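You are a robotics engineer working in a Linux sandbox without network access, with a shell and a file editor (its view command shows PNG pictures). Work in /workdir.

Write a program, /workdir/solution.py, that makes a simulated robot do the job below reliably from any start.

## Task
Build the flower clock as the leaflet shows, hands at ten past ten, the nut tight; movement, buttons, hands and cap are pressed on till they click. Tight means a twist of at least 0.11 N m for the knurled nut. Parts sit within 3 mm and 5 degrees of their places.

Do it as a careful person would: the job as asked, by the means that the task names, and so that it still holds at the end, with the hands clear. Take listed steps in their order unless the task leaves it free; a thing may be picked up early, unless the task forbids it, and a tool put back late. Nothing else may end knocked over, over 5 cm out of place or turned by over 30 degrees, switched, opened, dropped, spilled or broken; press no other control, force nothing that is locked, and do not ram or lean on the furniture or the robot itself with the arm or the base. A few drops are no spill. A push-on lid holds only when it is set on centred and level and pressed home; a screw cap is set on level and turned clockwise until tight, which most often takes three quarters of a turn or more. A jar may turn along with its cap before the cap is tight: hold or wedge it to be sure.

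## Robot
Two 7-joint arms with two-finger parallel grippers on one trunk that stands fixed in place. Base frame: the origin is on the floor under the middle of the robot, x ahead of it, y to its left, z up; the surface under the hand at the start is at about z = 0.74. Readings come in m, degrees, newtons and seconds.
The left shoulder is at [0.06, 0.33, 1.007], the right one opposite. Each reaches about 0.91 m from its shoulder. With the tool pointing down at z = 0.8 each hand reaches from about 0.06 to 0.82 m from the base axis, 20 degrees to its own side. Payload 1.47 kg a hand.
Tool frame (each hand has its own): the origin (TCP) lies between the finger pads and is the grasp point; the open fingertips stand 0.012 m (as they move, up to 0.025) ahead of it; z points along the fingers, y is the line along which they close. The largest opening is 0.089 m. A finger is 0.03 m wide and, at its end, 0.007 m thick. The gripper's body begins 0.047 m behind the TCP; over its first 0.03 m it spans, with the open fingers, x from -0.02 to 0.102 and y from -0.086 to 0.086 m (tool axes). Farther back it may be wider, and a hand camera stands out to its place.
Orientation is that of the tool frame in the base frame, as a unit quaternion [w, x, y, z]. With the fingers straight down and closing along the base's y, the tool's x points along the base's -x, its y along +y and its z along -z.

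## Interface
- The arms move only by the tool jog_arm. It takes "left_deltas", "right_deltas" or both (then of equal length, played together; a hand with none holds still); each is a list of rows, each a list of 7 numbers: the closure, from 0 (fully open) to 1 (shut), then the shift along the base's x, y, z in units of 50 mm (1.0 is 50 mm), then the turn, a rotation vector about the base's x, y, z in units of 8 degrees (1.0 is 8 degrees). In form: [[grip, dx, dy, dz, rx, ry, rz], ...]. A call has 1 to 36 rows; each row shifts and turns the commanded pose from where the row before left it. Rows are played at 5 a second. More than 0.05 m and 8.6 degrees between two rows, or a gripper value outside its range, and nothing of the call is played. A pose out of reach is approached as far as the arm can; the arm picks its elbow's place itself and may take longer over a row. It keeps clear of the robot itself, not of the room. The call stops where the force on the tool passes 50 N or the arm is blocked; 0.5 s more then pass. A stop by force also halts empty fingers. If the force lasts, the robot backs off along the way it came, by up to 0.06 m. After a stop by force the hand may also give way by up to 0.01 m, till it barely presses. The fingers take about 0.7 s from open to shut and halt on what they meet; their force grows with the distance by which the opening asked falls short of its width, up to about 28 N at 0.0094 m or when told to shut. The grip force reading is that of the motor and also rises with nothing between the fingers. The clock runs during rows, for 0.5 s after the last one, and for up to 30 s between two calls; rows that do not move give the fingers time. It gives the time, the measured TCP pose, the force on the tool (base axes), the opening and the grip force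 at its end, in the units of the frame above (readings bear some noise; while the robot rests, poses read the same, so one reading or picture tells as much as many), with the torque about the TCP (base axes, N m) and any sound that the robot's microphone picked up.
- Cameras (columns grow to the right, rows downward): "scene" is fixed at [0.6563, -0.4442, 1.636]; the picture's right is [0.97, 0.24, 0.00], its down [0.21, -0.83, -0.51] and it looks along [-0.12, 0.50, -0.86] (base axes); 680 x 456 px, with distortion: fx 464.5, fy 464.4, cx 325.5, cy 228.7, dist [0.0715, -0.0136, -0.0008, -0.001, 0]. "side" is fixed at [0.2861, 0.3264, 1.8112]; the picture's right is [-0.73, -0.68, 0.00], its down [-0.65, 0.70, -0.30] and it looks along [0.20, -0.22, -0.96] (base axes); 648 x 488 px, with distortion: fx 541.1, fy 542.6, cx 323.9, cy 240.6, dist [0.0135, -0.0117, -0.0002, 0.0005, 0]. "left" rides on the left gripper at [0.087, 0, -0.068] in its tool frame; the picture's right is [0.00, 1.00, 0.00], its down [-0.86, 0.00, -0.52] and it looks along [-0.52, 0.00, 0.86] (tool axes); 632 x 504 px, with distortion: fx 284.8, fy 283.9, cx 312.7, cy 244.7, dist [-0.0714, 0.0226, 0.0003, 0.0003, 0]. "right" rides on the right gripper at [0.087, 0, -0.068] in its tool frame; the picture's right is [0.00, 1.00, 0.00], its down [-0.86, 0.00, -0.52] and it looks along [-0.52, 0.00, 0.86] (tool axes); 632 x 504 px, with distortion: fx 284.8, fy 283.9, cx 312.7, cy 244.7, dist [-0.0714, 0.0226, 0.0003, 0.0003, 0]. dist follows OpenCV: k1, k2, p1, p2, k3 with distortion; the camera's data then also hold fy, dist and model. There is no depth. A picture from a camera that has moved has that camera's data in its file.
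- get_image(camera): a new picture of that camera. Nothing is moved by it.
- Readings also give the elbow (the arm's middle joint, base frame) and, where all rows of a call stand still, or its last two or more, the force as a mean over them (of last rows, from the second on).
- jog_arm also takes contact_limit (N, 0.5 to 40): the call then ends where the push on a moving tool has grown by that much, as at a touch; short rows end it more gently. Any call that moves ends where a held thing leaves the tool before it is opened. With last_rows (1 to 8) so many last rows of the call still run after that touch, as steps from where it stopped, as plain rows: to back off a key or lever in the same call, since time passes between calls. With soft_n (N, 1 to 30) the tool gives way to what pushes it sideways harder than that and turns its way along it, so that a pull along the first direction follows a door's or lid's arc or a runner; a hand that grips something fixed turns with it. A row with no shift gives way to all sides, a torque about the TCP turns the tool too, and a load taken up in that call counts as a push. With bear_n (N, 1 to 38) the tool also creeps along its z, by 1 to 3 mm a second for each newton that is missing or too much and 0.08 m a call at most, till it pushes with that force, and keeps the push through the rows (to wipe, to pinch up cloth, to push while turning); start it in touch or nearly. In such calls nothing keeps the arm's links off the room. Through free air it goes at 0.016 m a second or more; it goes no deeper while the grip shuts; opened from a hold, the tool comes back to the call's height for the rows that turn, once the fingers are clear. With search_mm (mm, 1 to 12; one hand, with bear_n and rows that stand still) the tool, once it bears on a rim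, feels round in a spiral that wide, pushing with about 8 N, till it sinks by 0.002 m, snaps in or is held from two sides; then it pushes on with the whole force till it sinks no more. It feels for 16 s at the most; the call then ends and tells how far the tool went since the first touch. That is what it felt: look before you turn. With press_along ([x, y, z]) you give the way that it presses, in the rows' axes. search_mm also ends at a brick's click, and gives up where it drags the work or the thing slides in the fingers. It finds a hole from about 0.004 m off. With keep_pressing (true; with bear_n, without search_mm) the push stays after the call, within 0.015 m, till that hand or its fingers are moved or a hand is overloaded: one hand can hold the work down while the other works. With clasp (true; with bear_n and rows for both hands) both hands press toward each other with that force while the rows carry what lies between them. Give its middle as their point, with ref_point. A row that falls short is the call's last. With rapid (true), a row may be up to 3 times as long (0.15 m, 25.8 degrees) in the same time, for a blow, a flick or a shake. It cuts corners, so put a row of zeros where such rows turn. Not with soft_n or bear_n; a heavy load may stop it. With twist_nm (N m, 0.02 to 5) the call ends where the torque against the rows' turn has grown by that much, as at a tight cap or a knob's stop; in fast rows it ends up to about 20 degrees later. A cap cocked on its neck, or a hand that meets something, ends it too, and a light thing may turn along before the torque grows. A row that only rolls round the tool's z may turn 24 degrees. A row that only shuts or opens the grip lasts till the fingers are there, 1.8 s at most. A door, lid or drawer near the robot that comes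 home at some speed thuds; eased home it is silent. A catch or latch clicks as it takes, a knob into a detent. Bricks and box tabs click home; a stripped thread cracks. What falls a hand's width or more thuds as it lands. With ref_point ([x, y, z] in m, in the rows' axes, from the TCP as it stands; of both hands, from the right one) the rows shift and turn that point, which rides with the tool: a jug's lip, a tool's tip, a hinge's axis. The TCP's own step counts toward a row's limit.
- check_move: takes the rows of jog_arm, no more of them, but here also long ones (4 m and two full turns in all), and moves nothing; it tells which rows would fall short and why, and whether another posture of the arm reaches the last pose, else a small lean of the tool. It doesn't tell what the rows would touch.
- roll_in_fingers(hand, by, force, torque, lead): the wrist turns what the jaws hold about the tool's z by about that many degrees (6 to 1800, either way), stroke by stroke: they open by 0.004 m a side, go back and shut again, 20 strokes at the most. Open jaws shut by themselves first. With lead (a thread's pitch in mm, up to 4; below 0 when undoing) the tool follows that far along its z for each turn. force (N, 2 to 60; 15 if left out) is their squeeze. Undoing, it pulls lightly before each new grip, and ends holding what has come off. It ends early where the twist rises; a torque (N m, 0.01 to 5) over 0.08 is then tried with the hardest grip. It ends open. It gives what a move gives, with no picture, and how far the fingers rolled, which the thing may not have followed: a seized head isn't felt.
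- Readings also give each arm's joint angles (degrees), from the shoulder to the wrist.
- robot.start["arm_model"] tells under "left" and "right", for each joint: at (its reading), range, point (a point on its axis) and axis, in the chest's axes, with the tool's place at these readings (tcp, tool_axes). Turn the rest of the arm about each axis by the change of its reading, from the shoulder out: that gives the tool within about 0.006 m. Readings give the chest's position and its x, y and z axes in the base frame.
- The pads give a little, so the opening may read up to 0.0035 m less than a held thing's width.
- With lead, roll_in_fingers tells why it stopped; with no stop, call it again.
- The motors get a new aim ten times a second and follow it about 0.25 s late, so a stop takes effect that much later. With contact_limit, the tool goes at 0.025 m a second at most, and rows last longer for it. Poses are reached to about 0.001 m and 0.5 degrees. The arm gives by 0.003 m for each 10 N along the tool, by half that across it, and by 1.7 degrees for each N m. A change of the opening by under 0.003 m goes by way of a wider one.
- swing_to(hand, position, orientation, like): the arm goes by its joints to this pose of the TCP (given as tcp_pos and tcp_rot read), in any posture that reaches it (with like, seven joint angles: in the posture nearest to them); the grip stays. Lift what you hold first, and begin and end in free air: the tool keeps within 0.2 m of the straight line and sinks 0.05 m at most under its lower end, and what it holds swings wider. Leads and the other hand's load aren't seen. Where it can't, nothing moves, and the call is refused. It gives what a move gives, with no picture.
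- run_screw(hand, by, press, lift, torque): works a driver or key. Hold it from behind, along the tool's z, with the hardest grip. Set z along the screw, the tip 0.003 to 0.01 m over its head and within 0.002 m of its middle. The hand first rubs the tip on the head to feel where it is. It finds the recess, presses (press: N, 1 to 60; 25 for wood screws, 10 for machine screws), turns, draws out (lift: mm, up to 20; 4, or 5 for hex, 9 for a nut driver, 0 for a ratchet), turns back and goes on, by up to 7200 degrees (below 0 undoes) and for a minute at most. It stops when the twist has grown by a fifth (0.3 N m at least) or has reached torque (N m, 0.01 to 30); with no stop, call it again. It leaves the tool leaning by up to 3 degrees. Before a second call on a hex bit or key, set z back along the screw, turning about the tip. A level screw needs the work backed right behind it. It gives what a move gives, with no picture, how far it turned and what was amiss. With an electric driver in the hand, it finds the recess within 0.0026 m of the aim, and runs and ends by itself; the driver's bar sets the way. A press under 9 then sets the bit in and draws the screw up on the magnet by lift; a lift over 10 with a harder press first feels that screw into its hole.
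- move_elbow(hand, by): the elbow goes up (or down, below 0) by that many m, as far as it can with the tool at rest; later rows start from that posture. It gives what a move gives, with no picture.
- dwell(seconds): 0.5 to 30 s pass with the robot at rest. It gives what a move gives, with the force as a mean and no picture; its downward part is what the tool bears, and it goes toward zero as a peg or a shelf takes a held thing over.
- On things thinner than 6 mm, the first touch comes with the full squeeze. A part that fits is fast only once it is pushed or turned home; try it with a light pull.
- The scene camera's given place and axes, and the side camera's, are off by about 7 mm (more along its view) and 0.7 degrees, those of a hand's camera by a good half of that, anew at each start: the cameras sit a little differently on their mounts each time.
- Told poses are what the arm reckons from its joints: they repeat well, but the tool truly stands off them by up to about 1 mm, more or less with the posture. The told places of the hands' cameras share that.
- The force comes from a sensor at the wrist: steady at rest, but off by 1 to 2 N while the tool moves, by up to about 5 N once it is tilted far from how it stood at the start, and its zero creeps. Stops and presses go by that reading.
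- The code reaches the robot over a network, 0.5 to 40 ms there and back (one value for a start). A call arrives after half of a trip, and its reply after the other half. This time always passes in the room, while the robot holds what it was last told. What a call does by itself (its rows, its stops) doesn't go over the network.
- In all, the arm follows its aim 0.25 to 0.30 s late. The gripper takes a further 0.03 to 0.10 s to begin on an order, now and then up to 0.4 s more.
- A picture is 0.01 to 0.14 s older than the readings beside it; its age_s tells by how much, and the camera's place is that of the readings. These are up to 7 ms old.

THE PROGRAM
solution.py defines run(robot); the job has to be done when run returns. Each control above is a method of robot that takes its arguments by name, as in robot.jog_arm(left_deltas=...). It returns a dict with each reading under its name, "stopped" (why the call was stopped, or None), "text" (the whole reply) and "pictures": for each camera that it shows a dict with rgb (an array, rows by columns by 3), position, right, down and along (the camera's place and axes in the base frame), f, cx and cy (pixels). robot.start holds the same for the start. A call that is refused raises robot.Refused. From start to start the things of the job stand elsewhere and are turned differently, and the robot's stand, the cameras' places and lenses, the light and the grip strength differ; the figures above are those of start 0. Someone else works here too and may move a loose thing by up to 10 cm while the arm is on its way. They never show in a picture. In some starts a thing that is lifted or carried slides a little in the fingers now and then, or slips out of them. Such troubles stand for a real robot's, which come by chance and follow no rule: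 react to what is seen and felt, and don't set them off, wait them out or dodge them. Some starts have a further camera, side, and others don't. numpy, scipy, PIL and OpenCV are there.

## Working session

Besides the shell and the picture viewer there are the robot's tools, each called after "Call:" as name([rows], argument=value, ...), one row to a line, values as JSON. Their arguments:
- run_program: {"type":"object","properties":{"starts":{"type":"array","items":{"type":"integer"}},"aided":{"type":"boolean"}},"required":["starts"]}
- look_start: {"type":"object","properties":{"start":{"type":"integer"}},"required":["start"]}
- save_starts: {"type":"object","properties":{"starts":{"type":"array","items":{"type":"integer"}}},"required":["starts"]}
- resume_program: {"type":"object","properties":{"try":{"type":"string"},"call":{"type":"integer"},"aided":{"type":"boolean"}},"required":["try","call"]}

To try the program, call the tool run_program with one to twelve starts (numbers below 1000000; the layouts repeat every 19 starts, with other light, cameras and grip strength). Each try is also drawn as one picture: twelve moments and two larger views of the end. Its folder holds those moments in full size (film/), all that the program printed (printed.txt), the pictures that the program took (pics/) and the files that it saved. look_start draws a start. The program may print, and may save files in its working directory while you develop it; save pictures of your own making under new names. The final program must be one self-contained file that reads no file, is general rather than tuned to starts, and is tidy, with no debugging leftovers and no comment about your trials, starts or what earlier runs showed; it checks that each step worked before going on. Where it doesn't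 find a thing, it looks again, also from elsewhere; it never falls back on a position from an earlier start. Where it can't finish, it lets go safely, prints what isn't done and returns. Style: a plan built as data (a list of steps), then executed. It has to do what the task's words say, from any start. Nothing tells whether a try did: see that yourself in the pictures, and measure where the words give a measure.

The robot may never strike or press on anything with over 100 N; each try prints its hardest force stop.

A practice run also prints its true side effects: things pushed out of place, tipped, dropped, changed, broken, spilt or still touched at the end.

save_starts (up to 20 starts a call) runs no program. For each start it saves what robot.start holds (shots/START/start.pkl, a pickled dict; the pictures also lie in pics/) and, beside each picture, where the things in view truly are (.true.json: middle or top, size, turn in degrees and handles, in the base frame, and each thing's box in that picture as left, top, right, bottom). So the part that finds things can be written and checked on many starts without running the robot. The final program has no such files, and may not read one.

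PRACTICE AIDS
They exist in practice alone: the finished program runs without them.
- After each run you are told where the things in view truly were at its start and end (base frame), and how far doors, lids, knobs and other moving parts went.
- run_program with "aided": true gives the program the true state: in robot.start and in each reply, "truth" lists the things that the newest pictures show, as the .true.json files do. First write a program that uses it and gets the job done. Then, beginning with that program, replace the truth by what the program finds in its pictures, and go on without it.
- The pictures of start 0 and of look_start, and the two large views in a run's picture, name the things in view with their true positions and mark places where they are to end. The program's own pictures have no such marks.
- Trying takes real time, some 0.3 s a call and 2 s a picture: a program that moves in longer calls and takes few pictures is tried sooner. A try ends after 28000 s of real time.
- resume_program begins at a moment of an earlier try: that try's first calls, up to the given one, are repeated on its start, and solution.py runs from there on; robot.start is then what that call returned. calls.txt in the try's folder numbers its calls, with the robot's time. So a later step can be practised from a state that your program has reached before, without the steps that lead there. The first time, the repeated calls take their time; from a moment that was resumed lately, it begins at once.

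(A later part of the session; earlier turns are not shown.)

```bash
cd /workdir; ls; wc -l src/*
```

```text
__pycache__
dev.py
dims.py
fitdev.py
geo.py
lab.py
mont.py
pics
runs
shots
solution.py
src
start0
t1.py
t10.py
t11.py
t12.py
t13.py
t14.py
t15.py
t16.py
t17.py
t18.py
t19.py
t2.py
t20.py
t21.py
t22.py
t23.py
t24.py
t25.py
t26.py
t27.py
t28.py
t29.py
t3.py
t30.py
t31.py
t32.py
t4.py
t5.py
t6.py
t7.py
t8.py
t9.py
v
  104 src/a_head.py
  211 src/b_view.py
  137 src/c_parts.py
   73 src/d_gripper.py
  292 src/e_scene.py
  151 src/f_arm.py
  147 src/g_planner.py
  440 src/h_builder.py
   48 src/i_plan.py
 1603 total
```

```bash
cd /workdir; cat src/a_head.py src/b_view.py
```

```text
"""Builds the flower clock: movement, washers, dial, nut, twelve buttons, two hands and the cap.

Every part is found with the hand cameras by fitting its known shape to the edges in the pictures.
The job is a list of steps (make_plan); each step is carried out, checked and, if need be, repeated.
Lengths are in metres, angles in degrees, forces in newtons.
"""
import copy
import itertools
import re
from dataclasses import dataclass, replace
from functools import cached_property

import cv2
import numpy as np
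from scipy.spatial.transform import Rotation

MM = 0.001
UP = np.array([0.0, 0.0, 1.0])


# ---------------------------------------------------------------- geometry

def unit(v):
    v = np.asarray(v, float)
    return v / max(np.linalg.norm(v), 1e-12)


def wrap(angle):
    return (angle + 180.0) % 360.0 - 180.0


def heading(angle):
    return np.array([np.cos(np.radians(angle)), np.sin(np.radians(angle)), 0.0])


def azimuth(v):
    return float(np.degrees(np.arctan2(v[1], v[0])))


def flat(v):
    return float(np.hypot(v[0], v[1]))


def turn(rotation_vector):
    return cv2.Rodrigues(np.radians(np.asarray(rotation_vector, float)))[0]


def turn_of(matrix):
    return Rotation.from_matrix(matrix).as_rotvec(degrees=True)


class Pose:
    """A rigid frame: origin p, axes in the columns of R."""

    def __init__(self, p=(0, 0, 0), R=None):
        self.p = np.array(p, float)
        self.R = np.eye(3) if R is None else np.array(R, float)

    @classmethod
    def level(cls, p, yaw=0.0):
        return cls(p, turn(UP * yaw))

    def __call__(self, points):
        return np.asarray(points, float) @ self.R.T + self.p

    def __mul__(self, other):
        return Pose(self(other.p), self.R @ other.R)

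    def inverse(self):
        return Pose(-self.R.T @ self.p, self.R.T)

    def shifted(self, by):
        return Pose(self.p + by, self.R)

    def nudged(self, step):
        """Shifted by step[:3] and turned about its origin by step[3:], both in the outer axes."""
        return Pose(self.p + step[:3], turn(step[3:]) @ self.R)

    def levelled(self):
        """Set upright by the shortest turn."""
        return Pose(self.p, turn(unit(np.cross(self.R[:, 2], UP)) * self.tilt) @ self.R)

    @property
    def yaw(self):
        return azimuth(self.R[:, 0])

    @property
    def tilt(self):
        return float(np.degrees(np.arccos(np.clip(self.R[2, 2], -1, 1))))


def circle(radius, z=0.0, centre=(0, 0), count=72):
    a = np.linspace(0, 2 * np.pi, count, endpoint=False)
    return np.c_[centre[0] + radius * np.cos(a), centre[1] + radius * np.sin(a), np.full(count, z)]


def lathe(profile, centre=(0, 0), count=72):
    """Points of a round body; profile lists (radius, height) in mm."""
    return np.vstack([circle(r * MM, z * MM, centre, count) for r, z in profile])


def box(xs, ys, zs):
    """Corners of a box whose bounds are given in mm."""
    return np.array([(x, y, z) for x in xs for y in ys for z in zs]) * MM


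# ---------------------------------------------------------------- pictures

MAT_RGB = np.array([85.0, 115.0, 99.0])
COLOURS = {  # ranges of hue, saturation and value, in a picture scaled so that the mat has MAT_RGB
    "mat": (138, 168, 0.16, 0.5, 0.1, 9), "dark": (0, 360, 0, 0.16, 0, 0.44), "red": (-10, 11, 0.4, 1, 0.25, 9),
    "wood": (22, 34, 0.3, 0.65, 0.2, 9), "brass": (35, 52, 0.42, 1, 0.15, 9), "yellow": (39, 66, 0.28, 1, 0.2, 9),
    "purple": (252, 295, 0.13, 1, 0.15, 9), "pink": (322, 358, 0.12, 0.4, 0.35, 9), "blue": (192, 230, 0.15, 1, 0.2, 9),
    "brown": (6, 23, 0.14, 0.45, 0.15, 0.65), "green": (100, 136, 0.16, 0.6, 0.15, 0.7),
    "cream": (20, 80, 0.055, 0.25, 0.45, 9), "glare": (0, 360, 0, 0.4, 0.9, 9), "white": (0, 360, 0, 0.17, 0.55, 9),
    "pansy": (-70, 33, 0.18, 0.55, 0.2, 9), "slate": (195, 320, 0.04, 0.25, 0.25, 9), "rose": (300, 348, 0.2, 1, 0.2, 9),
    "umber": (-40, 70, 0, 0.38, 0, 0.33),
}


class View:
    """One picture with the pose of its camera, and a mask of what is hidden in it."""

    def __init__(self, picture, correction=Pose()):
        self.rgb = np.ascontiguousarray(picture["rgb"])
        u, _, vt = np.linalg.svd(np.array([picture["right"], picture["down"], picture["along"]]).T)
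        self.told = Pose(picture["position"], u @ vt)
        self.camera = self.told * correction
        self.focal = np.array([picture["f"], picture.get("fy", picture["f"])])
        self.centre = np.array([picture["cx"], picture["cy"]])
        self.distortion = np.array(picture.get("dist", np.zeros(5)), float)
        self.smooth = cv2.GaussianBlur(self.rgb.astype(np.float32), (0, 0), 0.7)
        self.hidden = np.zeros(self.rgb.shape[:2], np.uint8)
        self.colour_masks = {}

    @cached_property
    def hsv(self):
        hue, saturation, value = cv2.split(cv2.cvtColor(self.smooth[::4, ::4] / 255, cv2.COLOR_RGB2HSV))
        mat = self.smooth[::4, ::4][(abs(hue - 147) < 33) & (saturation > 0.17) & (value > 0.15)]
        gain = MAT_RGB / np.median(mat, axis=0) if len(mat) > 150 else 1.0
        return cv2.cvtColor((self.smooth * gain / 255).astype(np.float32), cv2.COLOR_RGB2HSV)

    @cached_property
    def gradient(self):
        shade = np.log(self.smooth + 25)
        return np.dstack([cv2.Sobel(shade, cv2.CV_32F, dx, 1 - dx) / 8 for dx in (1, 0)])

    def coloured(self, names):
        """A mask of the pixels that have one of the colours, given as words."""
        if names not in self.colour_masks:
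            mask = np.zeros_like(self.hidden)
            for name in names.split():
                low, high = np.array(COLOURS[name][::2], float), np.array(COLOURS[name][1::2], float)
                mask |= cv2.inRange(self.hsv, low, high) | cv2.inRange(self.hsv, low + (360, 0, 0), high + (360, 0, 0))
            self.colour_masks[names] = mask & 1
        return self.colour_masks[names]

    def scale(self, point):
        """Pixels per metre at a point."""
        return self.focal[0] / max((point - self.camera.p) @ self.camera.R[:, 2], 0.02)

    def project(self, points):
        """Pixels of points; those behind the camera or far to its side land outside the picture."""
        q = (np.asarray(points, float) - self.camera.p) @ self.camera.R
        depth = np.maximum(q[..., 2], 1e-3)
        x, y = q[..., 0] / depth, q[..., 1] / depth
        k1, k2, p1, p2, k3 = self.distortion
        r = np.minimum(x * x + y * y, 3.0)
        bent = [x * k + 2 * p1 * x * y + p2 * (r + 2 * x * x), y * k + p1 * (r + 2 * y * y) + 2 * p2 * x * y]
        return np.clip(np.stack(bent, -1), -20, 20) * self.focal + self.centre

    def on_plane(self, pixel, point, normal=UP):
        """Where a pixel's ray meets the plane through a point."""
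        plain = (np.array(pixel, float).reshape(1, 1, 2) - self.centre) / self.focal
        ray = self.camera.R @ np.append(cv2.undistortPoints(plain, np.eye(3), self.distortion), 1.0)
        return self.camera.p + ray * ((point - self.camera.p) @ normal) / (ray @ normal)

    def shows(self, pixels, hidden=None):
        """Which of the pixels lie inside the picture and are not hidden."""
        hidden = self.hidden if hidden is None else hidden
        column, row = np.moveaxis(np.round(pixels).astype(int), -1, 0)
        inside = (column > 3) & (row > 3) & (column < hidden.shape[1] - 4) & (row < hidden.shape[0] - 4)
        return inside & (hidden[row * inside, column * inside] == 0)

    def cover(self, mask, solid, margin):
        """Marks in mask what a convex solid hides, widened by margin pixels."""
        hull = cv2.convexHull(np.round(self.project(solid) * 8).astype(np.int32))
        cv2.fillConvexPoly(mask, hull, 1, shift=3)
        cv2.polylines(mask, [hull], True, 1, 2 * margin + 1, shift=3)

    def mask(self, solids, margin=0):
        mask = np.zeros_like(self.hidden)
        for solid in solids:
            self.cover(mask, solid, margin)
        return mask

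    def outline(self, solids, behind=()):
        """Points on the outlines of convex solids (listed from front to back) that are not hidden
        behind other solids, their pixels, and the outward normals there."""
        hidden = self.hidden | self.mask(behind, 2)
        found = [(np.zeros((0, 3)), np.zeros((0, 2)), np.zeros((0, 2)))]
        for solid in solids:
            q = (solid - self.camera.p) @ self.camera.R
            if q[:, 2].min() < 0.02:
                continue
            plain = (q[:, :2] / q[:, 2:] * self.focal).astype(np.float32)
            a = cv2.convexHull(plain, returnPoints=False).ravel()
            b = np.roll(a, -1)
            lengths = np.maximum(np.linalg.norm(plain[b] - plain[a], axis=1), 1e-6)
            ends = np.cumsum(lengths)
            count = int(np.clip(ends[-1] / 2, 8, 300))
            along = (np.arange(count) + 0.5) * ends[-1] / count
            k = np.minimum(np.searchsorted(ends, along), len(a) - 1)
            side = solid[b[k]] - solid[a[k]]
            points = solid[b[k]] - side * ((ends[k] - along) / lengths[k])[:, None]
            pixels = self.project(points)
            tangents = self.project(points + 0.01 * side) - pixels
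            normals = tangents[:, ::-1] * [1, -1] / np.maximum(np.linalg.norm(tangents, axis=1), 1e-9)[:, None]
            seen = self.shows(pixels, hidden)
            found.append((points[seen], pixels[seen], normals[seen]))
            self.cover(hidden, solid, 1)
        return [np.vstack(column) for column in zip(*found)]

    def edges(self, pixels, normals, reach):
        """Along each normal: the distance to the likeliest edge, its contrast, and whether it gets brighter."""
        t = np.arange(-reach - 1.5, reach + 1.6, 0.5)
        profile = sample(self.smooth, pixels[:, None] + normals[:, None] * t[:, None], cv2.INTER_CUBIC)
        change = profile[:, 2:] - profile[:, :-2]
        slope, t = np.linalg.norm(change, axis=2), t[1:-1]
        peak = (slope[:, 1:-1] >= slope[:, :-2]) & (slope[:, 1:-1] >= slope[:, 2:])
        merit = peak * np.sqrt(slope[:, 1:-1]) * np.exp(-(t[1:-1] / reach) ** 2)
        i, k = np.arange(len(pixels)), merit.argmax(1) + 1
        before, top, after = slope[i, k - 1], slope[i, k], slope[i, k + 1]
        distance = t[k] + np.clip(0.25 * (before - after) / np.minimum(before - 2 * top + after, -1e-6), -0.5, 0.5)
        return distance, top * (merit.max(1) > 0), np.sign(change[i, k].sum(1))

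    def best_shift(self, pixels, normals, radius):
        """The shift of an outline, up to radius pixels, that lays most of it on edges; and how much (0 to 1)."""
        every = slice(None, None, 1 + len(pixels) // 160)
        pixels, normals = pixels[every], normals[every].astype(np.float32)
        steps = np.arange(-radius, radius + 1)
        shifts = np.stack(np.meshgrid(steps, steps), -1).reshape(-1, 2)
        moved = np.clip(np.round(pixels).astype(int) + shifts[:, None], 0, np.array(self.hidden.shape[::-1]) - 1)
        g = self.gradient[moved[..., 1], moved[..., 0]]
        across = np.linalg.norm(g[..., :3] * normals[:, :1] + g[..., 3:] * normals[:, 1:], axis=2)
        along = np.linalg.norm(g[..., :3] * normals[:, 1:] - g[..., 3:] * normals[:, :1], axis=2)
        excess = np.maximum(across - 1.5 * along, 0)
        score = (excess / (excess + 0.06)).mean(1)
        best = np.argmax(score * (1 - 0.1 * (shifts ** 2).sum(1) / max(radius, 1) ** 2))
        return shifts[best], float(score[best])


def sample(image, pixels, how=cv2.INTER_LINEAR):
    pixels = np.asarray(pixels, np.float32)
    return cv2.remap(image, pixels[..., 0], pixels[..., 1], how, borderMode=cv2.BORDER_REPLICATE)


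class Fit:
    """The pose at which a shape's outlines lie on the edges of the views, near a guess.

    spread gives the guess's doubt: three lengths and three angles along the given axes.
    support is the share of the visible outline that found an edge, count its number of points.
    """

    def __init__(self, views, shape, guess, spread, axes=np.eye(3), behind=(), reaches=(4, 3, 2, 2, 1.5)):
        scale = np.zeros((7, 7))
        scale[:3, :3], scale[3:6, 3:6], scale[6, 6] = axes * spread[:3], axes * spread[3:], 0.3
        state = np.zeros(7)
        self.pose, self.support, self.count, self.bloom = guess, 0.0, 0, 0.0
        for reach in reaches:
            rows, misses, weights = self.measure(views, [self.pose(solid) for solid in shape], behind, reach)
            if len(misses) < 8:
                self.support = 0.0
                return
            slope = rows @ scale
            misses = misses + slope[:, :6] @ state[:6]
            for _ in range(5):
                w = weights / (1 + ((misses - slope @ state) / (0.25 * reach)) ** 2) / 0.6 ** 2
                normal = slope.T @ (slope * w[:, None]) + np.eye(7)
                state = np.linalg.solve(normal, slope.T @ (w * misses))
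            self.pose = guess.nudged((scale @ state)[:6])
            self.support = float(np.mean((np.abs(misses - slope @ state) < 0.8) & (weights > 0.2)))
            self.count, self.bloom = len(misses), state[6] * scale[6, 6]

    def measure(self, views, solids, behind, reach):
        """For each outline point: how a shift, a turn and the bloom of bright areas move it across
        the outline, how far the edge lies from it, and how much that edge counts."""
        rows, misses, weights = [np.zeros((0, 7))], [np.zeros(0)], [np.zeros(0)]
        for view in views:
            points, pixels, normals = view.outline(solids, behind)
            if len(points) == 0:
                continue
            distance, contrast, brighter = view.edges(pixels, normals, reach)
            shift = np.stack([((view.project(points + 1e-5 * e) - pixels) * normals).sum(1) / 1e-5
                              for e in np.eye(3)], 1)
            rows.append(np.c_[shift, np.radians(np.cross(points - self.pose.p, shift)), -brighter])
            misses.append(distance)
            weights.append(np.clip((contrast - 2) / 12, 0, 1))
        return np.vstack(rows), np.concatenate(misses), np.concatenate(weights)


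def roughly(view, shape, guesses, radius, behind=(), normal=UP):
    """Of the guesses, each shifted across normal by up to radius pixels, the one that lies best on edges."""
    best, best_score = guesses[0], 0.0
    for guess in guesses:
        points, pixels, normals = view.outline([guess(solid) for solid in shape], behind)
        if len(points) < 8:
            continue
        shift, score = view.best_shift(pixels, normals, radius)
        if score > best_score:
            middle = points.mean(0)
            moved = view.on_plane(view.project(middle) + shift, middle, normal)
            best, best_score = guess.shifted(moved - middle), score
    return best, best_score
```

```bash
cd /workdir; cat src/c_parts.py src/d_gripper.py
```

```text
# ---------------------------------------------------------------- the parts

@dataclass(eq=False)
class Grip:
    """A way to hold a part."""
    width: float
    sites: list                 # (point between the pads, the tool's yaw), in the part's frame
    bite: float                 # how far the fingertips should reach past that point ...
    least_bite: float           # ... and how far they must
    clearance: float            # between the fingertips and what lies under them
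    floor: float = None         # a height on the part that they must also clear
    leans: tuple = (0,)
    offsets: tuple = (0,)       # of that point along the tool's x, in mm
    gentle: bool = False
    play: float = 6 * MM        # between each open finger and the part


@dataclass(eq=False)
class Kind:
    """What a part looks like and how it is held. Its origin is the middle of its underside;
    the dial's lies in its face."""
    name: str
    shape: list                 # convex solids and printed patches whose outlines show, from front to back
    body: list                  # convex solids that fill it
    paint: list                 # (points on its top, the colours they have)
    mark: str                   # the colour by which it is first spotted ...
    mark_size: float            # ... the length of that spot ...
    mark_at: tuple              # ... and its place on the part
    radius: float
    height: float
    grip: Grip = None           # for fitting it
    carry: Grip = None          # for bringing it to a better place
    round: bool = False
    tumbles: bool = False       # it may lie on its side or its back


def on_dial(hour, radius, z=0.0):
    """A point at an hour mark, in the dial's frame (x toward twelve, z up from the face)."""
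    return heading(-30.0 * hour) * radius + UP * z


def ring(radius, z, x=0.0):
    return circle(radius * MM, z * MM, (x * MM, 0), 16)


def all_round(z):
    return [(UP * z, yaw) for yaw in range(0, 360, 15)]


def lengthwise(z):
    return [(UP * z, 180), (UP * z, 0)]


LEANS, OFFSETS = (0, 12, 24, 36, 48, -12, -22), (0, 5, -5, 9, -9)
BRASSY = "brass yellow glare"


def round_part(name, profile, hole, paint, mark, tips):
    """A turned part, gripped with the fingertips tips mm above its underside."""
    radius, height = max(r for r, _ in profile) * MM, profile[-1][1] * MM
    body, thick = [lathe(profile, count=36)], height > 5 * MM
    grip = Grip(2 * radius, all_round(height / 2), height / 2 - tips * MM, -1 * MM if thick else 0.2 * MM,
                2.5 * MM if thick else 0.3 * MM, 0.0 if thick else None, LEANS[:3] if thick else (0,), OFFSETS, not thick)
    carry = replace(grip, clearance=min(grip.clearance, 0.8 * MM), floor=None, leans=LEANS)
    return Kind(name, ([lathe([(hole, height / MM)], count=24)] if hole else []) + body, body,
                [(ring(r, height / MM), colours) for r, colours in paint], mark, 2 * radius, (0, 0, 0.8 * height),
                radius, height, grip, carry, round=True, tumbles=thick)


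def button(colour, flower_radius, flower):
    kind = round_part(colour + " button", [(11.9, 0), (11.9, 9.2), (11.6, 9.9), (10.9, 10.2)], 0,
                      [(10.4, colour + " glare"), (flower_radius, flower)], colour, 3)
    kind.shape.insert(0, lathe([(11.6, 9.9)], count=36))
    return kind


def clock_hand(name, colour, hole, blade):
    length, hub = blade[-1][0], lathe([(7.05, 0), (7.05, 4.8)], count=32)
    outline = np.array([(x, side * y, 2.5) for x, y in blade for side in (1, -1)]) * MM
    paint = [(box(np.linspace(0.3, 0.7, 6) * length, (-2, 2), (2.5,)), colour), (ring(4.8, 4.8), colour + " dark")]
    grip = Grip(14.1 * MM, lengthwise(2.4 * MM), 4 * MM, 0.0, 0.8 * MM, 0.0, offsets=OFFSETS[:3])
    return Kind(name, [lathe([(hole, 4.8)], count=16), hub[32:], outline, hub], [hub, outline], paint, colour,
                length * MM, (0.38 * length * MM, 0, 3 * MM), 7.05 * MM, 4.8 * MM, grip, replace(grip, leans=LEANS))


PEG_CIRCLE = 72 * MM
PEGS = [lathe([(3, 0), (3, 2.8), (2.1, 3.7)], on_dial(hour, PEG_CIRCLE), 16) for hour in range(12)]
DIAL_PRINT = [np.array([(56, 0, 0), (38, 8, 0), (38, -8, 0)]) * MM] + [
    Pose.level((0, 0, 0), 30 * hour)(box((47, 55), (-0.8, 0.8), (0,))) for hour in range(1, 12)]
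DIAL_DISC = lathe([(95, 0), (95, -6.6)], count=144)
BY_TWO_PEGS = Grip(78 * MM, [(on_dial(hour, 62.35 * MM, 2 * MM), -30 * hour) for hour in range(12)],
                   4 * MM, 0.0, 0.0, 0.0, offsets=(8,), play=3.5 * MM)
DIAL = Kind("dial", PEGS + DIAL_PRINT + [lathe([(4.15, 0)], count=24), DIAL_DISC],
            PEGS + [DIAL_DISC, lathe([(10, -13.5), (10, -6.6)], count=12)],
            [(ring(89, 0), "cream white glare"), (ring(2.5, 0, 44), "red")], "red", 18 * MM, (44 * MM, 0, 0),
            95 * MM, 0.0, BY_TWO_PEGS, replace(BY_TWO_PEGS))

FRAME = box((-33.85, 33.85), (-33.85, 33.85), (13.4,))
CASE_RIM = [lathe([(70.1, 25)], count=16), lathe([(78, 0), (78, 25)], count=144)]
HANGER = [lathe([(6, 1.8)], (0.1102, 0), 24), lathe([(10.95, 1.8)], (0.1102, 0), 36), box((78, 99), (-6.7, 6.7), (1.8,))]
CASE = Kind("case", [box((28.65, 33.85), (-9, 9), (13.4,)), box((-28.65, 28.65), (-28.65, 28.65), (13.4,)), FRAME,
                     box((66, 76.5), (-12.9, 12.9), (25,))] + CASE_RIM + HANGER,
            [lathe([(78, 8)], count=24), FRAME] + HANGER + [
                Pose.level((0, 0, 0), yaw)(box((69, 78), (-15, 15), (0, 25))) for yaw in np.arange(0, 360, 22.5)],
            [(ring(74, 25), "wood"), (ring(8.5, 1.8, 110.2), BRASSY)], "wood", 156 * MM, (0, 0, 15 * MM), 78 * MM, 25 * MM)

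SHAFT = [lathe([(r, low), (r, high)], count=16)
         for r, low, high in [(1, 44.5, 49.3), (1.6, 39, 44.5), (2.3, 30, 39), (4, 14.1, 29.3)]]
HOUSING = [box((28, 40), (-8, 8), (0, 11.5)), box((-28, 28), (-28, 28), (0, 14.1))]
MOVEMENT = Kind("movement", SHAFT + [HOUSING[1][1::2]] + HOUSING, SHAFT + HOUSING,
                [(ring(21, 14.1), "dark umber slate white"), (ring(3, 11.5, 35), "red")], "red", 18 * MM, (34 * MM, 0, 9 * MM),
                28 * MM, 14.1 * MM, Grip(56 * MM, lengthwise(10.5 * MM), 3.5 * MM, 2 * MM, 2 * MM, offsets=OFFSETS[:3]),
                Grip(8 * MM, all_round(23 * MM), 5 * MM, 0.0, 2 * MM, 14.1 * MM, LEANS, OFFSETS))

RUBBER_WASHER = round_part("rubber washer", [(13, 0), (13, 1.8)], 4.33, [(8, "dark umber")], "dark umber", -2)
BRASS_WASHER = round_part("brass washer", [(11, 0), (11, 1.6)], 4.33, [(7.5, BRASSY)], "brass yellow", -2)
NUT = round_part("nut", [(12.37, 0), (12.37, 8)], 4.05, [(6.5, BRASSY)], "brass yellow", 2.5)
NUT.grip = replace(NUT.grip, leans=(0,), offsets=(0,))
CAP = round_part("cap", [(6.3, 0), (6.3, 8), (5.85, 9.15), (4.8, 9.6)], 0, [(3, BRASSY)], "brass yellow", 3)
BUTTONS = [button("purple", 1.6, "cream yellow brass wood"), button("yellow", 5, "pansy"),
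           button("pink", 2.5, "slate"), button("blue", 4.5, "rose")]
HOUR_HAND = clock_hand("hour hand", "brown", 2.49, [(7, 2.95), (16, 6.95), (25.9, 5.6), (40.1, 0)])
MINUTE_HAND = clock_hand("minute hand", "green", 1.86, [(7, 2.6), (22.9, 5.46), (36.7, 4.36), (56.2, 0)])

# The work board; its origin is the middle of the mat, x points to the rail.
BOARD_THICKNESS = 9 * MM
MAT = box((-160, 160), (-420, 420), (0,))
RAIL = box((151, 159), (-420, 420), (0, 22))
DIAL_STAND = Pose((0, 0.3, 30.5 * MM))
FIXTURES = [RAIL, lathe([(52, 0), (52, 17)], DIAL_STAND.p)] + [
    box((x - 16, x + 16), (140, 150), (0, 8)) for x in (-120, -60)] + [
    box((40, 135), (y - 4, y + 4), (0, 8)) for y in (-275, -310)]
WORK_AREA = np.array([(-0.29, -0.58), (0.40, 0.50)])
# The leaflet is a tent card; its origin is the middle of its front edge.
LEAFLET = np.array([(x, y, z) for x, z in [(0, 0), (165, 270), (330, 0)] for y in (-215, 215)]) * MM


# ---------------------------------------------------------------- the gripper

OPEN = 88.8 * MM
CAMERA_MOUNT = Pose((0.0864, 0, -0.068), turn((0, -31.12, 0)) @ turn((0, 0, 90)))


def tip_reach(width):
    """How far the fingertips stand ahead of the TCP; they swing forward as they close."""
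    return 55 * MM * np.cos(np.arcsin((35.465 * MM - (OPEN - width) / 2) / (55 * MM))) - 30.04 * MM


def pointing_down(yaw, lean=0.0):
    """Tool axes with the camera looking toward yaw; a positive lean raises the camera's side."""
    return turn(UP * yaw) @ turn((0, 180 + lean, 0))


def slab(half_width, ys, zs, corner):
    """A plate across y with rounded corners; sizes in mm."""
    arc = [(corner * (np.cos(a) - 1), corner * (np.sin(a) - 1)) for a in np.radians([0, 22.5, 45, 67.5, 90])]
    return np.array([(side * (half_width + x), y, end) for side in (1, -1) for y in ys
                     for x, z in arc for end in (zs[0] - z, zs[1] + z)]) * MM


FINGER = [slab(14.85, (0.05, 1.7), (-40.7, -1.35), 3.5), slab(16.87, (1.7, 6.07), (-41.7, -1.67), 3.7),
          box((-9.1, 9.1), (6.07, 12.8), (-46, -13.4))]


def both_sides(solids, width):
    return [(solid + (0.3 * MM, width / 2, tip_reach(width))) * (1, side, 1) for side in (1, -1) for solid in solids]


def linkage(width):
    """Solids, in the tool's frame, that enclose what the hand's camera sees behind the fingers."""
    knuckle = box((-16, 17), (4, 19), (-41, -52)) + (0, width / 2, tip_reach(width))
    link = np.vstack([knuckle, box((-16, 17), (9, 66), (-58, -62))])
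    return [link, link * (1, -1, 1), box((-20, 20), (-70, 70), (-45, -60))]


class HandView(View):
    """A picture from a hand's camera, with the tool's pose and with the fingers masked."""

    def __init__(self, picture, width, correction=None):
        super().__init__(picture, correction or Pose())
        self.picture, self.width = picture, width
        self.tool = self.told * CAMERA_MOUNT.inverse()
        gripper = both_sides(FINGER, width) + linkage(width)
        self.hidden = self.mask([self.tool(solid) for solid in gripper], 2 if correction else 16)

    def unmasked(self):
        """For a held part, which lies in front of the fingers."""
        view = copy.copy(self)
        view.hidden = np.zeros_like(self.hidden)
        return view


def camera_correction(view, level):
    """Where a hand's camera truly sits, relative to its told place, or None if the fingers are unclear.

    The seen pose of a level thing gives the camera's tilt; the open fingers give the rest.
    """
    view.camera = Pose(view.camera.p, turn(np.degrees(np.cross(level.R[:, 2], UP))) @ view.camera.R)
    fingers, along = both_sides(FINGER, view.width), view.camera.R[:, 2]
    view.hidden = view.mask([view.tool(solid) for solid in linkage(view.width)], 12)
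    guesses = [view.tool.shifted(along * depth * MM) for depth in range(-14, 15, 2)]
    seen = roughly(view, fingers, guesses, 24, normal=along)[0]
    for rim in (9, 5, 5):
        inside = cv2.erode(view.mask([seen(solid) for solid in fingers]), np.ones((rim, rim), np.uint8))
        view.hidden = inside | view.mask([seen(solid) for solid in linkage(view.width)], 2)
        fit = Fit([view], fingers, Pose(seen.p, view.tool.R), [3 * MM] * 3 + [0.01, 0.01, 0.5])
        seen = fit.pose
    return view.told.inverse() * view.tool * seen.inverse() * view.camera if fit.support > 0.7 else None
```

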